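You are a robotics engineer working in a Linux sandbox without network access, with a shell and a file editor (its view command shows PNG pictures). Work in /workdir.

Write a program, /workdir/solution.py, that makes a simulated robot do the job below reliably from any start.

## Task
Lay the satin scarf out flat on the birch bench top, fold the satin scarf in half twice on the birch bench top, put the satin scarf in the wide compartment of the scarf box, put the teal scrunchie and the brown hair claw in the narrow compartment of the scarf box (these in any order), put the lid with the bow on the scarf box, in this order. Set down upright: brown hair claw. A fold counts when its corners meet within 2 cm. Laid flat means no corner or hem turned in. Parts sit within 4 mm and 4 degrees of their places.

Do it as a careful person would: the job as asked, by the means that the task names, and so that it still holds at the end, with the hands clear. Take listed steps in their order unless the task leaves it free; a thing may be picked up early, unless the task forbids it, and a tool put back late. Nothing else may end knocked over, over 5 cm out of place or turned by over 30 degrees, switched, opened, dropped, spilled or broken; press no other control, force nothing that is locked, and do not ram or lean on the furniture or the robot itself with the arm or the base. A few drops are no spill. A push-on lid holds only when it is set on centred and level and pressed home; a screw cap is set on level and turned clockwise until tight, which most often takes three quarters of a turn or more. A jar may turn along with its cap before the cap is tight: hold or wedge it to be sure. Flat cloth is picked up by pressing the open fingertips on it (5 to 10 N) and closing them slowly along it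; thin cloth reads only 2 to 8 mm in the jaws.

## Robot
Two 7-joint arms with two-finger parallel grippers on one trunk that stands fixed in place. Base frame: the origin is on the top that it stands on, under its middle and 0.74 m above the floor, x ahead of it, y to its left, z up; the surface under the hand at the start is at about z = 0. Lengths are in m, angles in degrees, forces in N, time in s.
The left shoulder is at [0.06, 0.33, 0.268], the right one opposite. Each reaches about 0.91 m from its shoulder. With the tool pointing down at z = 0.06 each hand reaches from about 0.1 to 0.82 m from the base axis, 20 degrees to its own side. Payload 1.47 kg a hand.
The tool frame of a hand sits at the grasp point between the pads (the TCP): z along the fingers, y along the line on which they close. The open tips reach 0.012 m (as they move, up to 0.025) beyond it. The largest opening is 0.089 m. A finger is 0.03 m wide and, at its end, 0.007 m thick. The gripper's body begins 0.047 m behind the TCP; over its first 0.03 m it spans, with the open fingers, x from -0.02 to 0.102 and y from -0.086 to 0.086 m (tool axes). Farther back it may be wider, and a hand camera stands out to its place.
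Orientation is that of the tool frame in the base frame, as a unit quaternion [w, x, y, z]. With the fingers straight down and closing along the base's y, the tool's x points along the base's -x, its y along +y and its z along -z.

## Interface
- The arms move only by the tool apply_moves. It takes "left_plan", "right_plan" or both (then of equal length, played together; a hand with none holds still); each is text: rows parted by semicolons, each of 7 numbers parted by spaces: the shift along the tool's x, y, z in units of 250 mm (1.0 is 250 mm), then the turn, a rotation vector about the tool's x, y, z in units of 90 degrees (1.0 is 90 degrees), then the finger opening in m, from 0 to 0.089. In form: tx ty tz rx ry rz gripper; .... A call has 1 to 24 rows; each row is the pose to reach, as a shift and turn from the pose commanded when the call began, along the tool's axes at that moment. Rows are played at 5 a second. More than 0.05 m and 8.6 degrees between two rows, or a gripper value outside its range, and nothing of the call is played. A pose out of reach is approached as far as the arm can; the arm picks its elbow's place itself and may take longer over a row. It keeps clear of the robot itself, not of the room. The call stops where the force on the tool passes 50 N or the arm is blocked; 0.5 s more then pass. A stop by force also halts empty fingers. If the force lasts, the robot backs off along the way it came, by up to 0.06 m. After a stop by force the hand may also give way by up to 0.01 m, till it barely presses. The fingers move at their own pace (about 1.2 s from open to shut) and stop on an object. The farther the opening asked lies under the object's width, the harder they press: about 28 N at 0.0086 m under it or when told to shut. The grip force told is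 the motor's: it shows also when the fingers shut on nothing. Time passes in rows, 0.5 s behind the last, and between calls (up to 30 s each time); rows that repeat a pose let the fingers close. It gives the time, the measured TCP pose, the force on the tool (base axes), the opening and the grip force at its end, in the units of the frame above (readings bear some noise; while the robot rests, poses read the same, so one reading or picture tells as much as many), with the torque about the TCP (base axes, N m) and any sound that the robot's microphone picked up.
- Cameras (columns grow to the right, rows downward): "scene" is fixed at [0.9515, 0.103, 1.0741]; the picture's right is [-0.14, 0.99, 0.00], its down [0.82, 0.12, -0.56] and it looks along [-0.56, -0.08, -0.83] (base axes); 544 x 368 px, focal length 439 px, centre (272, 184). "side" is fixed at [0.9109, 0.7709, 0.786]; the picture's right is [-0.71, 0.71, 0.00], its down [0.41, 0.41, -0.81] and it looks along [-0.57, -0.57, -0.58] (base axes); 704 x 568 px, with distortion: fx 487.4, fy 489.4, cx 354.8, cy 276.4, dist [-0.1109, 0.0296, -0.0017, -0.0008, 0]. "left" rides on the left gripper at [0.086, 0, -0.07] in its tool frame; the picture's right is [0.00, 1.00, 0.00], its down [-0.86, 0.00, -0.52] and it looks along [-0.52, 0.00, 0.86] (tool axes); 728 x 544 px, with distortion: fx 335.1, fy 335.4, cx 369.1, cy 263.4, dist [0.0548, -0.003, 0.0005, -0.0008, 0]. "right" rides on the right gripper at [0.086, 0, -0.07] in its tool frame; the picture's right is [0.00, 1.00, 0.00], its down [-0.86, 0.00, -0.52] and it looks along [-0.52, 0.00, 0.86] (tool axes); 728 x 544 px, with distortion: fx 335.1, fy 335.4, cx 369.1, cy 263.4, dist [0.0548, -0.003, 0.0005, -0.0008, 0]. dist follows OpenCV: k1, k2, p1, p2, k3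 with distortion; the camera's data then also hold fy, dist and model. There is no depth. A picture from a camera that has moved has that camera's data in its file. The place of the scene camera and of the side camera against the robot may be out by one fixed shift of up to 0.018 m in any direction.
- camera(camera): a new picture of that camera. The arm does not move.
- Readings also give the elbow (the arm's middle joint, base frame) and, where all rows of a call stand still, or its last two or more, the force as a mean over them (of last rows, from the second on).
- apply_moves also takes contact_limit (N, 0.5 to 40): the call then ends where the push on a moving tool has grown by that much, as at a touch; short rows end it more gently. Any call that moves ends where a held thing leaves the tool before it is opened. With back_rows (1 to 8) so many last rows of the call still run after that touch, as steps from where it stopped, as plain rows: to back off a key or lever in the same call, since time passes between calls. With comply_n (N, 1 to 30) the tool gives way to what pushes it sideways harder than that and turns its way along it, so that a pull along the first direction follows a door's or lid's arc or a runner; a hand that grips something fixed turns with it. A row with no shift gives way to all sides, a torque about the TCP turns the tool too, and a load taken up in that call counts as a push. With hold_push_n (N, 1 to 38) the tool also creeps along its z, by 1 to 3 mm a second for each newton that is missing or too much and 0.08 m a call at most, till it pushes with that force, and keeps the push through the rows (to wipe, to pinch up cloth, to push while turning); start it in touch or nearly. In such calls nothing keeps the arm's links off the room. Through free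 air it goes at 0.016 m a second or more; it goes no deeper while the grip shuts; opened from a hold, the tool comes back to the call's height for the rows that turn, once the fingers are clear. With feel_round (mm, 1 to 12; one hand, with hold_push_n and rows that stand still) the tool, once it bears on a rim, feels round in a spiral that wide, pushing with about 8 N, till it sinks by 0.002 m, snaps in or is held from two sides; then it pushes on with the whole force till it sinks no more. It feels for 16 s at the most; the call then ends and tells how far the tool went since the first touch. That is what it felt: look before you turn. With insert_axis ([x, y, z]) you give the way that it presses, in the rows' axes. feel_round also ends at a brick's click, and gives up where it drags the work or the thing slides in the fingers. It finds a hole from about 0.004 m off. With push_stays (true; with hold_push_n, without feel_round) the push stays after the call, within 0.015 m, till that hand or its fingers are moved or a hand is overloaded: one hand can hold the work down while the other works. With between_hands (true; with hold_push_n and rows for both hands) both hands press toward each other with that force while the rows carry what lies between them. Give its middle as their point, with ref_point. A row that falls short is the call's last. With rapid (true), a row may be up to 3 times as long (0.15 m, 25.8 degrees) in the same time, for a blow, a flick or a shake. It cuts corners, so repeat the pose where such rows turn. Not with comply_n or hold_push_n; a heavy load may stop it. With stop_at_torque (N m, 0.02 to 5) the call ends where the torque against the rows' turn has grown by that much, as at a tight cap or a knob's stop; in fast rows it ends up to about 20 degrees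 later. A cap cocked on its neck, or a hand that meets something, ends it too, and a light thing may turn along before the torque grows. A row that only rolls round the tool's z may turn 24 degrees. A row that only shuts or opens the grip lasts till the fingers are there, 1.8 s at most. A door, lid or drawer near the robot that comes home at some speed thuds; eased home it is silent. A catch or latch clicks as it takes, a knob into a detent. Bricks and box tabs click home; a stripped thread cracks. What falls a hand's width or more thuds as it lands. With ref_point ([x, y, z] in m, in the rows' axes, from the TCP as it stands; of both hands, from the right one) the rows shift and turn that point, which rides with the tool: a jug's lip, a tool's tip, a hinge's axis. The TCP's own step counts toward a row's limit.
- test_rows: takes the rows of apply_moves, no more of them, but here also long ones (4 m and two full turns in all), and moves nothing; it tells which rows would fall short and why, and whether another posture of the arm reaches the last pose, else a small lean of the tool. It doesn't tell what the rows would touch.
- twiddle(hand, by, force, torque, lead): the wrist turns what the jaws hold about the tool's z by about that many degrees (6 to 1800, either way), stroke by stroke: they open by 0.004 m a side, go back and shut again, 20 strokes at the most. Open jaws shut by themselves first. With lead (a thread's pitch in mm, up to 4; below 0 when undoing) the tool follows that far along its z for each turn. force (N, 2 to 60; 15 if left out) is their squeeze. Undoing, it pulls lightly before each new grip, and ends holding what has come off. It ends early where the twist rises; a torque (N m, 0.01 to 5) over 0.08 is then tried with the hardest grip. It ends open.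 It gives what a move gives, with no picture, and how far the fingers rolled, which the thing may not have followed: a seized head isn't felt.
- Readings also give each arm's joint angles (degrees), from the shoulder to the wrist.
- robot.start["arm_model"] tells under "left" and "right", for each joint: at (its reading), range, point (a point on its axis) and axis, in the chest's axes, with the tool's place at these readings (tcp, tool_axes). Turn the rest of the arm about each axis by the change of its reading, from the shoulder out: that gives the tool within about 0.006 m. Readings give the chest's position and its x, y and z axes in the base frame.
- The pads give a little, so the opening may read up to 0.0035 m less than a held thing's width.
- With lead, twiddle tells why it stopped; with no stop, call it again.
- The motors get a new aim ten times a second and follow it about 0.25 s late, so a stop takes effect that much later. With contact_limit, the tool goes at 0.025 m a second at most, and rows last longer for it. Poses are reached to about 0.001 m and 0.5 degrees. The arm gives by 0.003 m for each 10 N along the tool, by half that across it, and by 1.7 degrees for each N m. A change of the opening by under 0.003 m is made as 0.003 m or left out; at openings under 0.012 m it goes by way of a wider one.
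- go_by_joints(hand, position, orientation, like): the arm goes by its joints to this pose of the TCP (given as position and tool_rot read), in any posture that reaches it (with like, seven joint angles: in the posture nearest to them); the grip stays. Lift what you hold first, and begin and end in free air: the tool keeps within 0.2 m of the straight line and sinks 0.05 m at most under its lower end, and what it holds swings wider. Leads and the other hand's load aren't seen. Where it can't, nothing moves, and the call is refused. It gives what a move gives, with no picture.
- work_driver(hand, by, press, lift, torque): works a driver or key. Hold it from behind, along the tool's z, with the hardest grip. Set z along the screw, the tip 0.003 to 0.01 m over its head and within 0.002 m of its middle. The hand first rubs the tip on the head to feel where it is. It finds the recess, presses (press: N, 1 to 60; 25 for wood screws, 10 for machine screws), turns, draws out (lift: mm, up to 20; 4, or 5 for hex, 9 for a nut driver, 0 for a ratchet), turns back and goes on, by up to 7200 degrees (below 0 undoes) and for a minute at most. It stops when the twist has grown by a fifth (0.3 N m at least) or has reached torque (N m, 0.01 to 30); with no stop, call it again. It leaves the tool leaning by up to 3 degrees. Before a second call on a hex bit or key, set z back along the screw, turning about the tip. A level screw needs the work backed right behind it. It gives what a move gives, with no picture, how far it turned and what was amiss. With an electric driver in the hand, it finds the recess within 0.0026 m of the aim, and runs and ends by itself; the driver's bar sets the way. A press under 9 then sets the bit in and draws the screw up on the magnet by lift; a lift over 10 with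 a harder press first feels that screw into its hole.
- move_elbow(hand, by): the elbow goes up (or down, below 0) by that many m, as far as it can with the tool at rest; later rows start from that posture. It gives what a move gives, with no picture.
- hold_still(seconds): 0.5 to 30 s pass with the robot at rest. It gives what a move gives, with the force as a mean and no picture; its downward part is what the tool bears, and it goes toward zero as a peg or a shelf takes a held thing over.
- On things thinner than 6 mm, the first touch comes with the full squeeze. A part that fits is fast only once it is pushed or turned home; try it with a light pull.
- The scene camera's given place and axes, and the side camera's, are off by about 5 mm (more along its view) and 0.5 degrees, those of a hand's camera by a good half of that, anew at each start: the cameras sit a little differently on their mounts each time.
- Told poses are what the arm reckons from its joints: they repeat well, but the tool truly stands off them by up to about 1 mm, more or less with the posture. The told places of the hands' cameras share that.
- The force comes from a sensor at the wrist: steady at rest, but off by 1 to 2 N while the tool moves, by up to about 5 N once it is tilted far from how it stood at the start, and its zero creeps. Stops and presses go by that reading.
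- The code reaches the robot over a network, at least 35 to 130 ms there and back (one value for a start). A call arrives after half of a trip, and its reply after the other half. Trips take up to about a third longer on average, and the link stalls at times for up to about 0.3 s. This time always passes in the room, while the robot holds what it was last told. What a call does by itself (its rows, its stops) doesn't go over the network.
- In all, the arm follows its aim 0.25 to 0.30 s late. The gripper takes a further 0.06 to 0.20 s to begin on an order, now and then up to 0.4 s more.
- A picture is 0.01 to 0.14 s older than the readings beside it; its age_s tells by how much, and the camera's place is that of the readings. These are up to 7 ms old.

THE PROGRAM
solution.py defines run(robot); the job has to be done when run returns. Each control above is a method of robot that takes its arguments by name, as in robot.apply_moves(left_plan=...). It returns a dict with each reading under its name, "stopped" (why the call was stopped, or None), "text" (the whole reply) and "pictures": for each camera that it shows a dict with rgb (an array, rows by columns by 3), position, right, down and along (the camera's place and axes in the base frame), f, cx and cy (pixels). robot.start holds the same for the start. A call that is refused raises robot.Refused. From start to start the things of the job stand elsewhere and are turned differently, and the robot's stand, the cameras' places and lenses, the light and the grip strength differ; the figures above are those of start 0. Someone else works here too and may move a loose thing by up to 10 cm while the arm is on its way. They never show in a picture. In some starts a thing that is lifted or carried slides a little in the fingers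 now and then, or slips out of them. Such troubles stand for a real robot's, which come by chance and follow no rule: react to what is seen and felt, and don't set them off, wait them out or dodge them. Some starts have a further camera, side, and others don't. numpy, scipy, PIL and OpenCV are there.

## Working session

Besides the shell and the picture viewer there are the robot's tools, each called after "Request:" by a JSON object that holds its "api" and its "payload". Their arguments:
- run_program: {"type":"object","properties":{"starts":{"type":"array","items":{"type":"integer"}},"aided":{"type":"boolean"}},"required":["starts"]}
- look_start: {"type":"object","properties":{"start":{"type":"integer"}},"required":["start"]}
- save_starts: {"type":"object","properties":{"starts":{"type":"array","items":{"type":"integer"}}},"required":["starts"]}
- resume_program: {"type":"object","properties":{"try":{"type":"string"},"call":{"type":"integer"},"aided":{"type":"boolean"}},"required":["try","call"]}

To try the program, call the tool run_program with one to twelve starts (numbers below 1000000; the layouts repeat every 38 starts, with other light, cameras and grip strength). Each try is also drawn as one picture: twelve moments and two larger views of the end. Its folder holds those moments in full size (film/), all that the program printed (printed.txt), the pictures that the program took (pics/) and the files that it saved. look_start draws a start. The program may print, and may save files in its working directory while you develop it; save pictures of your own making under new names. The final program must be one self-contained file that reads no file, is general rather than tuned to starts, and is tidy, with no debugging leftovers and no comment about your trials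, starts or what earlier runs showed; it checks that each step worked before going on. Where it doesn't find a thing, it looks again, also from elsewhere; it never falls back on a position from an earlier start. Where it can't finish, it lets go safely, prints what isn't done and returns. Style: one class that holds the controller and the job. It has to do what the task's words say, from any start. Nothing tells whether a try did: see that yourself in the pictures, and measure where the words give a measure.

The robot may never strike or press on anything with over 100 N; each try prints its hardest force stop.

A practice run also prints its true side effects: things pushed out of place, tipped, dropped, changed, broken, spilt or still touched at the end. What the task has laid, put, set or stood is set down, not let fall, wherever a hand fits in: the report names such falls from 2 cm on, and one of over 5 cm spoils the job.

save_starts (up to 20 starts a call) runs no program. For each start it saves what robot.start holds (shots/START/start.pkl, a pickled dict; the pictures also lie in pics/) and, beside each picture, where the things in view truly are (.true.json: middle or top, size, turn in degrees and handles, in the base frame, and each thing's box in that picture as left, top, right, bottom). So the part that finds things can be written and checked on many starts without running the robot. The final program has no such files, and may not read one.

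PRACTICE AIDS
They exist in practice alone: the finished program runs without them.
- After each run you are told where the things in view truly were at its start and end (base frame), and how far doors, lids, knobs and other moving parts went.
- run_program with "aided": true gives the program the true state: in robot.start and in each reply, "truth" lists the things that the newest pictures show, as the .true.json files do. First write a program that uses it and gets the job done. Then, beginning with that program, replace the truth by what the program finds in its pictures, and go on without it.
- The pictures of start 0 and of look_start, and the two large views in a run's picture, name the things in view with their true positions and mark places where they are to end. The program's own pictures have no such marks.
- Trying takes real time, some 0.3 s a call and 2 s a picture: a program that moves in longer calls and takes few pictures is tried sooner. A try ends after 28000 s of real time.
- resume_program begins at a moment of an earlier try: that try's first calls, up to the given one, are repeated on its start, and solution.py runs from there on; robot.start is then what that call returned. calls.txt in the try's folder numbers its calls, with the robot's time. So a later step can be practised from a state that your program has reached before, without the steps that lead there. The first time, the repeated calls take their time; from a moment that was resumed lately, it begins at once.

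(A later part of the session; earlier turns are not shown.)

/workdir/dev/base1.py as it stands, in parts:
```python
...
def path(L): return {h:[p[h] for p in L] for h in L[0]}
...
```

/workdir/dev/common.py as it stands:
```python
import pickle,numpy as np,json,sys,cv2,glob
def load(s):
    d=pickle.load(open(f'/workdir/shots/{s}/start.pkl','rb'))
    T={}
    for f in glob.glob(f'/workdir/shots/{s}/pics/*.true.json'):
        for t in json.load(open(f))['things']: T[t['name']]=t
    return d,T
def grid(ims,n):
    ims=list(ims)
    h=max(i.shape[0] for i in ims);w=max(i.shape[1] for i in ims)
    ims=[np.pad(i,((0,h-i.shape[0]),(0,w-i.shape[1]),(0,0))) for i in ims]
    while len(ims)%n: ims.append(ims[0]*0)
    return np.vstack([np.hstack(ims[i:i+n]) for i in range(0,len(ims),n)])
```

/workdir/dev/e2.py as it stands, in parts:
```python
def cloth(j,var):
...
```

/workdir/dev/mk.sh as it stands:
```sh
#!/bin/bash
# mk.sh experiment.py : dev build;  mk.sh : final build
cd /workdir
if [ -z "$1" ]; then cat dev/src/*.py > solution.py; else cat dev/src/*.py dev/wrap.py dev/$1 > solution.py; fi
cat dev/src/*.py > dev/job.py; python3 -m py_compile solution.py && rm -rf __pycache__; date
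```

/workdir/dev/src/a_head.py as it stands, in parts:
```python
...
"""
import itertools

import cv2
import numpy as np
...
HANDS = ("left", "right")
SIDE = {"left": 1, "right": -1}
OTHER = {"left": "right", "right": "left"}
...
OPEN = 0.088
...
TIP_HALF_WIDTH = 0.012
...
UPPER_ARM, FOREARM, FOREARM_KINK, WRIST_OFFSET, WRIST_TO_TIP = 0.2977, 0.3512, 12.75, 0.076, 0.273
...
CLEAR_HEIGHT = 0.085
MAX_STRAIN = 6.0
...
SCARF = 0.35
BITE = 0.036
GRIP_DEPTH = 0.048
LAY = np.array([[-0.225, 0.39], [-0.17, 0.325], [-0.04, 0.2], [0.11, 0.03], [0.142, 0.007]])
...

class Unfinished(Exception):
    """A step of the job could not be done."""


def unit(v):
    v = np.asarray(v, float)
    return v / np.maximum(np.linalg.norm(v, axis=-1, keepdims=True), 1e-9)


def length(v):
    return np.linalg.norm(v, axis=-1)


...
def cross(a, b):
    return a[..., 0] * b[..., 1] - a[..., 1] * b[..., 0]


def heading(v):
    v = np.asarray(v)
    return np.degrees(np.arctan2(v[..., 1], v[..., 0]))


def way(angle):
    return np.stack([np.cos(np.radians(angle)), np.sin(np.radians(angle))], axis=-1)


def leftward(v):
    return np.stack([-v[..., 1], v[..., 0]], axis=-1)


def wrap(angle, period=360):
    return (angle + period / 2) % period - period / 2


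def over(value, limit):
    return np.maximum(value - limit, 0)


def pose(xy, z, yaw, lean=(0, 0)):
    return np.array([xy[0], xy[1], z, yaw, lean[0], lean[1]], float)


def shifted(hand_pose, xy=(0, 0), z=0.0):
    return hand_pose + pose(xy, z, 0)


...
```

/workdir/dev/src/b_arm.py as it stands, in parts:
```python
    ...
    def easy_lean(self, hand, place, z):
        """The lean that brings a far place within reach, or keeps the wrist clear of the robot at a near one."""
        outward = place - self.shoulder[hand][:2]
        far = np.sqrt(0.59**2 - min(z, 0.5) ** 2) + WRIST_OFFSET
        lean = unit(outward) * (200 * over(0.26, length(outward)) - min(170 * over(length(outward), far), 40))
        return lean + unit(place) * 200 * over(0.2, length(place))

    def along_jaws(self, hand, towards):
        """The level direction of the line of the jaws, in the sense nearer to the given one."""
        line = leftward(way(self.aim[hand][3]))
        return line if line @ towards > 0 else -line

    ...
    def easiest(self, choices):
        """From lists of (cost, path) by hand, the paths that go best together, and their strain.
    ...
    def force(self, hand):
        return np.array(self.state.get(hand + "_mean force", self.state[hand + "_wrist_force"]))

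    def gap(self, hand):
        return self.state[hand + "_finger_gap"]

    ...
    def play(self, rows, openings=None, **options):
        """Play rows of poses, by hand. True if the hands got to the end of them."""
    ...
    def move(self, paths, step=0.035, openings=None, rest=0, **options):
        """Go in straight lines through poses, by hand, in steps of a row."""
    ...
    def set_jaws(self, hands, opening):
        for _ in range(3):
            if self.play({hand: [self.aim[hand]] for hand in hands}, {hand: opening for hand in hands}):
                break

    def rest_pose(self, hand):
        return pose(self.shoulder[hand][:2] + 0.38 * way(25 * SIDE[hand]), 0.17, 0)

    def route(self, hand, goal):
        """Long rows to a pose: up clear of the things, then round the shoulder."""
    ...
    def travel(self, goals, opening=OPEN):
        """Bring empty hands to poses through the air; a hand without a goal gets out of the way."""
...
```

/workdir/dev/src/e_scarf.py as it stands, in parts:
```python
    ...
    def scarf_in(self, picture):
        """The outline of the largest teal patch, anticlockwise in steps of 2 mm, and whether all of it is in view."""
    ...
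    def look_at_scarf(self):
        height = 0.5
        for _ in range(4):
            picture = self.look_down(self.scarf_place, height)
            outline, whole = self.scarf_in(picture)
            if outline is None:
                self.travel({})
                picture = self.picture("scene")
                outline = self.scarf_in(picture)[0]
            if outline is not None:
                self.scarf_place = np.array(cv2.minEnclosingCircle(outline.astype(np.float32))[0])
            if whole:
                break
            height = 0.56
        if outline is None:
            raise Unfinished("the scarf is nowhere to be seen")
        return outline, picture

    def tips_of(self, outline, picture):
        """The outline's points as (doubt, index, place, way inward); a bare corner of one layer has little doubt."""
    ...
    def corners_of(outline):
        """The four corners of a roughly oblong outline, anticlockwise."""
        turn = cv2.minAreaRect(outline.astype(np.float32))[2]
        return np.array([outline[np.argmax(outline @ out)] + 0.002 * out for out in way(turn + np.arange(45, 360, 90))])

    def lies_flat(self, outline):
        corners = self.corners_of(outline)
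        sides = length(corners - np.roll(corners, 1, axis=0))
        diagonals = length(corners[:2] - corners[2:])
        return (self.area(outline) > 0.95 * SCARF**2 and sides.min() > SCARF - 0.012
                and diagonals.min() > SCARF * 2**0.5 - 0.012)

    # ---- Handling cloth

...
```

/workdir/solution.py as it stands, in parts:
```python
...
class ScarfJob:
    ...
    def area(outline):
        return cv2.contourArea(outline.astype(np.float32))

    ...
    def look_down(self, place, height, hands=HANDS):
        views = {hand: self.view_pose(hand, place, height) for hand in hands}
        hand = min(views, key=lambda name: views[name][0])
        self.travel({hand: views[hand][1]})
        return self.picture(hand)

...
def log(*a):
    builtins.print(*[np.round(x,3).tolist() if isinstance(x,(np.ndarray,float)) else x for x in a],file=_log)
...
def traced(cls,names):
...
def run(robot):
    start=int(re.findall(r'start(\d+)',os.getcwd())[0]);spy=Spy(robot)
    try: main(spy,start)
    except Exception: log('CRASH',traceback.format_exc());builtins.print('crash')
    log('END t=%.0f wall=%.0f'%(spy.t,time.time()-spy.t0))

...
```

```bash
cd /workdir/dev && python3 - <<'E'
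p='src/e_scarf.py';s=open(p).read()
a=s.index('    # ---- Handling cloth')
s=s[:a].rstrip()+'\n\n'
s=s.replace('''        return (self.area(outline) > 0.95 * SCARF**2 and sides.min() > SCARF - 0.012
                and diagonals.min() > SCARF * 2**0.5 - 0.012)''','''        return (self.area(outline) > 0.965 * SCARF**2 and sides.min() > SCARF - 0.01
                and diagonals.min() > SCARF * 2**0.5 - 0.016)''').replace('height = 0.5\n','height = 0.55\n').replace('height = 0.56','height = 0.6')
open(p,'w').write(s)
open('src/f_cloth.py','w').write('''    # ---- Handling cloth. A grip is a place and the way along the jaws that points into the cloth.

    @staticmethod
    def pinch_poses(place, inward):
        """Poses, with their costs, that pinch at a place; the hand may lean about the line of its jaws."""
        ridge = leftward(inward)
        return [(0.06 * abs(lean), pose(place - np.sign(lean) * 0.6 * TIP_HALF_WIDTH * ridge,
                                        TIP_HALF_WIDTH * np.sin(np.radians(abs(lean))), heading(ridge), lean * ridge))
                for lean in (0, 9, -9, 18, -18)]

    def pinch(self, poses, bite, tries=1, thickness=0.0):
        """Pinch up cloth at the given poses; gives the hands that hold some."""
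        self.travel({hand: shifted(poses[hand], z=CLEAR_HEIGHT) for hand in poses}, bite)
        empty = list(poses)
        for attempt in range(tries):
            if attempt:
                bite += 0.016
                self.set_jaws(empty, bite)
            self.move({hand: [shifted(poses[hand], z=z + thickness) for z in (0.015, 0.002)] for hand in empty})
            openings = np.r_[bite, np.linspace(bite, 0.013, 4), 0, 0]
            if not self.play({hand: [self.aim[hand]] * len(openings) for hand in empty},
                             {hand: openings for hand in empty}, hold_push_n=PINCH_PUSH):
                self.set_jaws(empty, 0.0)
            self.move({hand: shifted(self.aim[hand], z=0.012) for hand in empty}, step=0.006)
            empty = [hand for hand in poses if not self.holding([hand])]
            if not empty:
                break
        return self.holding(poses)

    def holding(self, hands):
        return [hand for hand in hands if 0.0009 < self.gap(hand) < 0.02]

    def let_go(self, outward, opening):
        """Open the jaws low over the cloth, giving the bite back outward, and rise."""
        steps = ((0.15, 0), (0.35, 0), (0.5, 0), (0.6, 0.005), (0.6, 0.02), (0.6, 0.05), (0.6, CLEAR_HEIGHT))
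        rows = {hand: [shifted(self.aim[hand], share * out * opening, z) for share, z in steps]
                for hand, out in outward.items()}
        if not self.play(rows, {hand: opening for hand in outward}):
            self.set_jaws(outward, opening)

    def carry_path(self, hand, grip, middle, lay, stretch=1.0):
        """From a grip, up till the cloth hangs free, round to the start of the lay, and down so that it trails out."""
        slope = np.array([[-lay.hang - 0.06, lay.hang + 0.02], [0.015 - lay.hang, lay.hang - 0.03],
                          [-lay.hang / 2, lay.hang / 2 - 0.008], [-0.028, 0.025], [0, 0.007]])
        lifted = np.linspace(middle, self.scarf_place, 3)
        middles = np.vstack([lifted[1:], np.linspace(lifted[-1], lay.end + slope[0, 0] * lay.ahead, 5)[1:],
                             lay.end + slope[:, :1] * lay.ahead])
        heights = np.r_[lay.top / 2, [lay.top] * 5, slope[:, 1] + lay.floor]
        turns = lay.turn * np.r_[0, np.linspace(0, 1, 5), [1] * 5]
        aside = stretch * length(grip[:2] - middle)
        outward = way(heading(grip[:2] - middle) + turns)
        places = middles + aside * outward
        leans = self.easy_lean(hand, places, heights) + outward * (aside > 0.02) * 300 * over(0.09, aside)
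        leans[-2:] += lay.lean * lay.ahead
        return np.vstack([grip, np.c_[places, heights, grip[3] + turns, leans]])

    def plan_carry(self, grips, lays):
        """The cost, the grip poses by hand and the lay that are easiest, from a list of (cost, lay)."""
        middle = np.mean([place for place, _ in grips.values()], axis=0)
        best = (np.inf, None, None)
        for cost, lay in sorted(lays, key=lambda entry: entry[0]):
            if cost < best[0]:
                strain, paths = self.easiest({hand: [(extra, self.carry_path(hand, grip, middle, lay))
                                                     for extra, grip in self.pinch_poses(*grips[hand])] for hand in grips})
                if cost + strain < best[0]:
                    best = (cost + strain, {hand: path[0] for hand, path in paths.items()}, lay)
        return best

    def carry(self, poses, lay, stretch=0.98, taut=False, opening=BITE):
        """Carry the pinched cloth, lay it down and let go. False if a hand lost it or fell short on the way."""
        middle = np.mean([grip[:2] for grip in poses.values()], axis=0)

        def follow(first, last, **options):
            paths = {hand: self.carry_path(hand, poses[hand], middle, lay, stretch)[first:last] for hand in poses}
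            return self.holding(poses) == list(poses) and self.move(paths, **options)

        going = True
        if taut:
            going = follow(1, 3, step=0.04, rest=2)
            if going:
                stretch = self.pull_taut() / length(poses["left"][:2] - poses["right"][:2])
        if going and follow(3 if taut else 1, 7, step=0.04) and follow(7, None) and self.holding(poses) == list(poses):
            self.let_go({hand: self.along_jaws(hand, lay.ahead) for hand in poses}, opening)
            self.scarf_place = lay.end - lay.ahead * (lay.hang / 2 - 0.015)
            return True
        self.put_cloth_down()
        return False

    def pull_taut(self):
        """Part the hands till the hem between them is straight; gives a width at which it is just slack."""
        def between():
            return self.aim["left"][:2] - self.aim["right"][:2]

        def tension():
            return (self.force("right") - self.force("left"))[:2] @ unit(between()) / 2

        for _ in range(2):
            room = SCARF - 0.06 - length(between())
            if tension() > 0.8 or room < 0.003 or len(self.holding(HANDS)) < 2:
                break
            self.move({hand: shifted(self.aim[hand], SIDE[hand] * unit(between()) * room / 2) for hand in HANDS},
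                      step=0.004, contact_limit=1.5)
        return length(between()) - (0.004 + 0.0008 * tension()) * (tension() > 0.8)

    def diagonal_lays(self, inward):
        """The lays that trail the scarf from one corner across the work area."""
        lays = []
        for ahead in way(self.work_turn + np.arange(45, 360, 90)):
            turn = wrap(heading(-ahead) - heading(inward))
            lay = Lay(self.work_place + 0.2 * ahead, ahead, np.clip(turn, -90, 90), 0.36, 0.46)
            lays.append((0.004 * abs(turn), lay))
        return lays

    def put_cloth_down(self):
        """Lay down whatever cloth is still held, in the work area if the arms get there."""
        hands = self.holding(HANDS)
        if len(hands) == 1 and self.aim[hands[0]][2] > 0.03:
            hand, other = hands[0], OTHER[hands[0]]
            away = unit(self.aim[other][:2] - self.aim[hand][:2])
            self.move({other: shifted(self.aim[other], 0.05 * away)}, openings={other: OPEN})
            self.play({other: self.route(other, self.rest_pose(other))}, rapid=True)
            self.scarf_place = self.aim[hand][:2]
            paths = [self.carry_path(hand, self.aim[hand], self.scarf_place, lay._replace(turn=0))[3:]
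                     for _, lay in self.diagonal_lays(away)]
            self.move({hand: min(paths, key=lambda path: self.strain({hand: path}))})
        if hands and self.aim[hands[0]][2] > 0.03:
            shift = self.work_place - np.mean([self.aim[hand][:2] for hand in hands], axis=0)
            self.move({hand: shifted(self.aim[hand], shift, 0.02 - self.aim[hand][2]) for hand in hands})
        self.set_jaws(HANDS, 0.05)
        self.scarf_place = self.work_place

    # ---- Laying the scarf flat

    @staticmethod
    def pairs_of(tips, outline):
        """Pairs of tips, in anticlockwise order, with the doubt that they are the two ends of one hem."""
        pairs = []
        for one, other in itertools.permutations(tips, 2):
            apart = length(one[2] - other[2])
            arc = np.roll(outline, -one[1], axis=0)[:(other[1] - one[1]) % len(outline)]
            if 0.13 < apart < SCARF + 0.02 and len(arc) < len(outline) / 2:
                bulge = over(cross(arc - one[2], unit(other[2] - one[2])), 0.008).mean()
                doubts = np.minimum(sorted([one[0], other[0]]), 2.5)
                pairs.append((doubts @ (1, 0.6) + 9 * over(SCARF - 0.015, apart) + bulge / 0.02, one, other))
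        return sorted(pairs, key=lambda pair: pair[0])

    def plan_spread(self, tips):
        """Plan to hang the scarf from one tip, or two in anticlockwise order, and lay it out with the same face up."""
        grips = [(place + GRIP_DEPTH * inward, inward) for _, _, place, inward in tips]
        if len(tips) == 1:
            lays = self.diagonal_lays(grips[0][1])
        else:
            lays = []
            for ahead in way(self.work_turn + np.arange(0, 360, 90)):
                turn = wrap(heading(-ahead) - heading(leftward(grips[1][0] - grips[0][0])))
                lays.append((0.003 * abs(turn), Lay(self.work_place + 0.148 * ahead, ahead, turn, 0.325, 0.39)))
        return min((self.plan_carry(dict(zip(hands, grips)), lays) for hands in (HANDS, HANDS[::-1])),
                   key=lambda plan: plan[0])

    def spread_once(self, outline, picture, unrest):
        tips = [tip for tip in self.tips_of(outline, picture) if self.room_to_pinch(tip[2], tip[3])][:9]
        choices = self.pairs_of(tips, outline)[:7] + [(6 + tip[0], tip) for tip in tips[:4]]
        choices = [(doubt + unrest * self.chance.random(), chosen) for doubt, *chosen in choices]
        best = (np.inf,)
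        for doubt, chosen in sorted(choices, key=lambda choice: choice[0]):
            if doubt < best[0]:
                strain, poses, lay = self.plan_spread(chosen)
                if strain < MAX_STRAIN and doubt + strain / 4 < best[0]:
                    best = (doubt + strain / 4, chosen, poses, lay)
        if len(best) > 1:
            self.spread(*best[1:])

    def spread(self, tips, poses, lay):
        slack = len(tips) == 2 and length(tips[0][2] - tips[1][2]) < SCARF - 0.015
        if self.pinch(poses, BITE + 0.006 * slack, 2) == list(poses):
            self.carry(poses, lay, taut=slack)
        else:
            self.set_jaws(poses, BITE)

    def lay_flat(self):
        for attempt in range(7):
            outline, picture = self.look_at_scarf()
            if self.lies_flat(outline):
                return outline
            self.spread_once(outline, picture, 0.4 * over(attempt, 2))
        raise Unfinished("the scarf does not lie flat")

''')
p='src/a_head.py';s=open(p).read()
import re
s=re.sub(r'LAY = .*\n','PINCH_PUSH = 7\n',s).replace('GRIP_DEPTH = 0.048','GRIP_DEPTH = 0.036').replace('import itertools\n','import itertools\nfrom collections import namedtuple\n')
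s=s.replace('\n\nclass Unf','''
# How hanging cloth is laid: where the grips end, the way they go, by how much the cloth is turned on the way,
# how far it hangs, how high it is carried and how high the surface lies.
Lay = namedtuple("Lay", "end ahead turn hang top floor lean", defaults=[0.0, 0.0])


class Unf''')
open(p,'w').write(s)
p='src/b_arm.py';s=open(p).read()
a=s.index('        far = np.sqrt');b=s.index('    def along_jaws')
s=s[:a]+'''        far = np.sqrt(0.59**2 - np.minimum(z, 0.5) ** 2) + WRIST_OFFSET
        lean = 200 * over(0.26, length(outward)) - np.minimum(200 * over(length(outward), far), 55)
        return unit(outward) * lean[..., None] + unit(place) * 200 * over(0.2, length(place))[..., None]

'''+s[b:]
open(p,'w').write(s)
E
cat > e5.py <<'E'

class Dev(ScarfJob):
    def room_to_pinch(s,place,inward):
        for n in('scarf box','scarf box lid','small dish'):
            t=s.robot.T.get(n)
            if t:
                for p in(place+.01*inward,place+.06*inward):
                    d=p-t['centre'][:2];a=way(t['yaw'])
                    if abs(d@a)<t['size'][0]/2+.015 and abs(d@leftward(a))<t['size'][1]/2+.015:return False
        return True
    def lies_flat(s,o):
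        c=s.corners_of(o);log('flat?',s.area(o)/.1225,length(c-np.roll(c,1,0)),length(c[:2]-c[2:]));return super().lies_flat(o)
    def spread(s,tips,poses,lay):
        C=np.array(s.robot.T['satin scarf']['own_corners'])[:,:2]
        log('TWO',int(heading(lay.ahead)),int(lay.turn),*[(round(float(t[0]),1),int(length(C-t[2]).argmin()),round(float(length(C-t[2]).min()),3)) for t in tips]);return super().spread(tips,poses,lay)
    def pull_taut(s):
        w=super().pull_taut();log('TAUT',float(w));return w
    def pinch(s,poses,*a,**k):
        r=super().pinch(poses,*a,**k);log('HELD',*['%.1f/%.0f'%(s.gap(h)*1e3,s.state[h+'_finger_force']) for h in poses]);return r
    def let_go(s,o,op):
        if s.peek: s.picture(list(o)[0])
        super().let_go(o,op)
    peek=False
    def both(s,grips,lays): return min((s.plan_carry(dict(zip(hs,grips)),lays) for hs in(HANDS,HANDS[::-1])),key=lambda p:p[0])
    def fold(s,C,first,bite,inset,lean,after):
        M=(C+np.roll(C,-1,0))/2;lines=[M[[0,2]],M[[1,3]]]
        if not first:lines=[min(lines,key=lambda l:length(l[0]-l[1]))]
        best=(np.inf,);A=way(np.arange(0,360,30.));nxt=[after(a) for a in A];log('next',np.array(nxt))
        for a,b in lines:
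            e=unit(b-a);n=leftward(e);lays=[]
            for ah,c in zip(A,nxt):
                turn=wrap(heading(ah)-heading(n),180);lays.append((c+.003*abs(turn),Lay(s.work_place+.07*ah,ah,turn,.16,.2,0 if first else .003,lean)))
            p=s.both([(a+inset*e,n),(b-inset*e,n)],lays)
            if p[0]<best[0]:best=p
        c,poses,lay=best;log('FOLD plan',c,lay)
        s.pinch(poses,bite,thickness=0 if first else .002);ok=s.carry(poses,lay,.99);return ok and lay
    def second_cost(s,ah):
        n=leftward(ah);return min(s.easiest({h:s.pinch_poses(s.work_place+k*.064*ah,n) for h,k in zip(hs,(1,-1))})[0] for hs in(HANDS,HANDS[::-1]))
    def plan_transfer(s,mid,u,v,kind,half=.088):
        """u: towards crease A; v: towards side D"""
        w=s.robot.T['wide compartment of the scarf box'];W=np.array(w['top'][:2])
        out={'A':u,'C':-u,'D':v,'B':-v,'G':unit(v-u)}[kind[0]];d=half*2**.5-.045 if kind[0]=='G' else half-.033
        grips=[(mid+d*out+k*(half-.024)*leftward(out),-out) for k in((1,-1) if kind[1]=='2' else (0,))];lays=[]
        for ah in way(w['yaw']+np.arange(0,360,90)+45*(kind[0]=='G')):
            turn=wrap(heading(ah)-heading(out));hang=.19 if kind[0]=='G' else .13
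            lays.append((.003*abs(turn),Lay(W+(d-.006)*ah,ah,turn,hang,hang+.08,.009,0)))
        return s.both(grips,lays) if len(grips)==2 else s.plan_carry({'left':grips[0]},lays)
traced(Dev,['put_cloth_down','look_at_scarf'])
def errs(j):
    C=np.array(j.robot.T['satin scarf']['own_corners']);return np.array([length(C[a]-C[b]) for a,b in((0,1),(1,2),(2,3),(3,0),(0,2),(1,3))])
STARTS=[3,10,18,19,27,28,32,35,15,9,11,6]
V3=['C1','C2','A2','A1','G1','C2','A2','C1','A1','G1','C1','A1']
def main(robot,start):
    j=Dev(robot);T=robot.T;k=STARTS.index(start%38)
    def ext(n,s):
        t=T[n];a=way(t['yaw']);return t['centre'][1]+s*(abs(a[1])*t['size'][0]+abs(a[0])*t['size'][1])/2
    t=T['scarf box lid'];yaw=t['yaw'];y2=yaw+wrap(90-yaw,180)
    c,P=j.easiest({'right':[(0,np.array([pose(t['centre'],.018,yaw),pose(t['centre'],.06,yaw),pose((.48,-.6),.06,y2),pose((.48,-.6),.019,y2)]))]});P=P['right']
    j.travel({'right':shifted(P[0],z=.07)},.05);j.move({'right':P[0]});j.set_jaws(['right'],0);j.move({'right':P[1:]});j.set_jaws(['right'],.05)
    j.work_place=np.array([.40,min(-.05,ext('scarf box',-1)-.25)]);j.work_turn=0;j.scarf_place=np.array(T['satin scarf']['centre'][:2])
    o=j.lay_flat();log('FLAT t=',robot.t);j.peek=True
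    v=((.036,.046)[k%2],(.02,.028)[k//2%2],(0,15)[k//6]);log('V1',v)
    def look(tag):
        o=j.look_at_scarf()[0];C=j.corners_of(o);log(tag,errs(j),'sides',length(np.roll(C,-1,0)-C),j.area(o)/.1225);return C
    j.fold(j.corners_of(o),True,*v,j.second_cost);C=look('ERR1')
    if np.sort(errs(j))[1]>.05:return
    kind=V3[k];j.scarf_place=j.work_place
    pre={round(float(heading(a))):j.plan_transfer(j.work_place,a,leftward(a),kind)[0] if kind[1]=='2' else 0 for a in way(np.arange(0,360,30.))};j.scarf_place=C.mean(0)
    lay=j.fold(C,False,v[0]+.004,.022,v[2],lambda a:pre[round(float(heading(a)))]);C=look('ERR2')
    if errs(j).max()>.06 or not lay:return
    mid=C.mean(0);N=unit((C+np.roll(C,-1,0))/2-mid);u=N[np.argmax(N@lay.ahead)];vv=leftward(u)*np.sign(leftward(u)@(np.array(T['satin scarf']['own_corners'])[:,:2].mean(0)-mid))
    c,poses,lay=j.plan_transfer(mid,u,vv,kind);log('V3',kind,c,lay)
    j.pinch(poses,.044,thickness=.004);j.picture('left');j.carry(poses,lay,.99,opening=.028)
    j.look_down(T['scarf box']['centre'][:2],.38,['left']);log('ERR3',errs(j))
E
./mk.sh e5.py
cat > fake.py <<'E'
# kinematic stand-in: catches exceptions before a real run
import sys,os,re,types
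from common import *
from scipy.spatial.transform import Rotation as R
import importlib.util
s=int(sys.argv[1]);os.makedirs('/tmp/f_start%d'%s,exist_ok=True);os.chdir('/tmp/f_start%d'%s)
sp=importlib.util.spec_from_file_location('sol','/workdir/solution.py');m=importlib.util.module_from_spec(sp);sys.dont_write_bytecode=True;sp.loader.exec_module(m)
d,T=load(s)
class F:
    Refused=RuntimeError
    def __init__(s): s.start=dict(d,truth=list(T.values()));s.st={k:v for k,v in d.items() if k!='pictures'}
    def apply_moves(s,**k):
        st=dict(s.st,stopped=None,text='')
        for h in('left','right'):
            if h+'_plan' in k:
                rows=np.array([[float(x) for x in r.split()] for r in k[h+'_plan'].split(';')]);assert len(rows)<=24
                z=np.vstack([np.zeros(7),rows]);f=3 if k.get('rapid') else 1;rr=R.from_rotvec(z[:,3:6]*np.pi/2)
                a=np.linalg.norm(np.diff(z[:,:3],axis=0),axis=1).max()*.25;b=np.degrees((rr[:-1].inv()*rr[1:]).magnitude().max())
                assert a<=.05*f and b<=8.6*f,(a,b)
                q=R.from_quat(st[h+'_tool_rot'],scalar_first=True);st[h+'_position']=list(st[h+'_position']+q.apply(rows[-1,:3]*.25));st[h+'_tool_rot']=list((q*rr[-1]).as_quat(scalar_first=True))
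                st[h+'_finger_gap']=max(rows[-1,6],.002);n=len(rows)
                J=list(st[h+'_joint angles']);sh=np.array([.06,.33*m.SIDE[h]])
                dy=np.degrees((q*rr[1:]*(q*rr[:-1]).inv()).as_rotvec()[:,2].sum())-(m.heading(np.array(st[h+'_position'][:2])-sh)-m.heading(np.array(s.st[h+'_position'][:2])-sh))
                J[6]+=m.SIDE[h]*dy;st[h+'_joint angles']=J
        st['time_s']+=.2*n+.6;s.st=st;return st
    def camera(s,camera): return {'pictures':d['pictures']}
n=[0]
def look(self):
    n[0]+=1
    if n[0]==1:
        f=sorted(glob.glob('/workdir/runs/007_start%d/p010*.pkl'%s))[0];p=pickle.load(open(f,'rb'));p['rgb']=cv2.imread(f[:-3]+'png')[...,::-1].copy();return self.scarf_in(p)[0],p
    a,b={2:(.175,.175),3:(.175,.088)}.get(n[0],(.088,.088));return self.work_place+np.array([[a,b],[-a,b],[-a,-b],[a,-b]]),None
m.Dev.look_at_scarf=look;m.errs=lambda j:np.zeros(6)
m.run(F());os.system("grep -v '^    #' log.txt | cut -c1-220|grep -v '^  pic'")
E
time python3 fake.py 10; python3 fake.py 27 | tail -5
```

```text
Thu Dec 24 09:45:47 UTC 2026
   ! 1 
   ! 2 
   ! 3 
   ! 4 
   ! 5 
flat? 0.36 [0.237, 0.165, 0.267, 0.148] [0.299, 0.294]
TWO 0 84 (3.6, 3, 0.105) (0.4, 0, 0.042)
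   ! 6 
   ! 7 
   ! 8 
   ! 9 
HELD 2.0/0 2.0/0
   ! 10 
   ! 11 
TAUT 0.29
   ! 12 
   ! 13 
   ! 14 
flat? 1.0 [0.353, 0.353, 0.353, 0.353] [0.499, 0.499]
FLAT t= 29.8
V1 (0.046, 0.02, 0)
next [1.636, 1.431, 1.449, 1.424, 1.47, 1.421, 1.636, 1.431, 1.449, 1.424, 1.47, 1.421]
FOLD plan 1.795 Lay(end=array([ 0.33937822, -0.17751415]), ahead=array([-0.8660254, -0.5      ]), turn=np.float64(30.0), hang=0.16, top=0.2, floor=0, lean=0)
   ! 15 
   ! 16 
   ! 17 
   ! 18 
HELD 2.0/0 2.0/0
   ! 19 
   ! 20 
   ! 22 
ERR1 [0.0, 0.0, 0.0, 0.0, 0.0, 0.0] sides [0.179, 0.353, 0.179, 0.353] 0.503
next [2.087, 2.47, 2.62, 8.154, 5.261, 4.126, 3.373, 4.671, 4.821, 3.354, 3.194, 2.304]
FOLD plan 4.805 Lay(end=array([ 0.33      , -0.14251415]), ahead=array([-1.0000000e+00,  1.2246468e-16]), turn=np.float64(0.0), hang=0.16, top=0.2, floor=0.003, lean=0)
   ! 23 
   ! 24 
   ! 25 
   ! 26 
HELD 2.0/0 2.0/0
   ! 27 
   ! 28 
   ! 30 
ERR2 [0.0, 0.0, 0.0, 0.0, 0.0, 0.0] sides [0.179, 0.179, 0.179, 0.179] 0.253
V3 C2 3.193 Lay(end=array([0.50299254, 0.21885517]), ahead=array([0.9998477 , 0.01745241]), turn=np.float64(0.9999999999999432), hang=0.13, top=0.21000000000000002, floor=0.009, lean=0)
   ! 31 
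   ! 32 
   ! 33 
   ! 34 
HELD 2.0/0 2.0/0
   ! 36 
   ! 37 
   ! 39 
   ! 40 
ERR3 [0.0, 0.0, 0.0, 0.0, 0.0, 0.0]
END t=74 wall=3
   ! 37 
   ! 39 
   ! 40 
ERR3 [0.0, 0.0, 0.0, 0.0, 0.0, 0.0]
END t=78 wall=1
real	0m3.445s
user	0m3.501s
sys	0m0.088s
```

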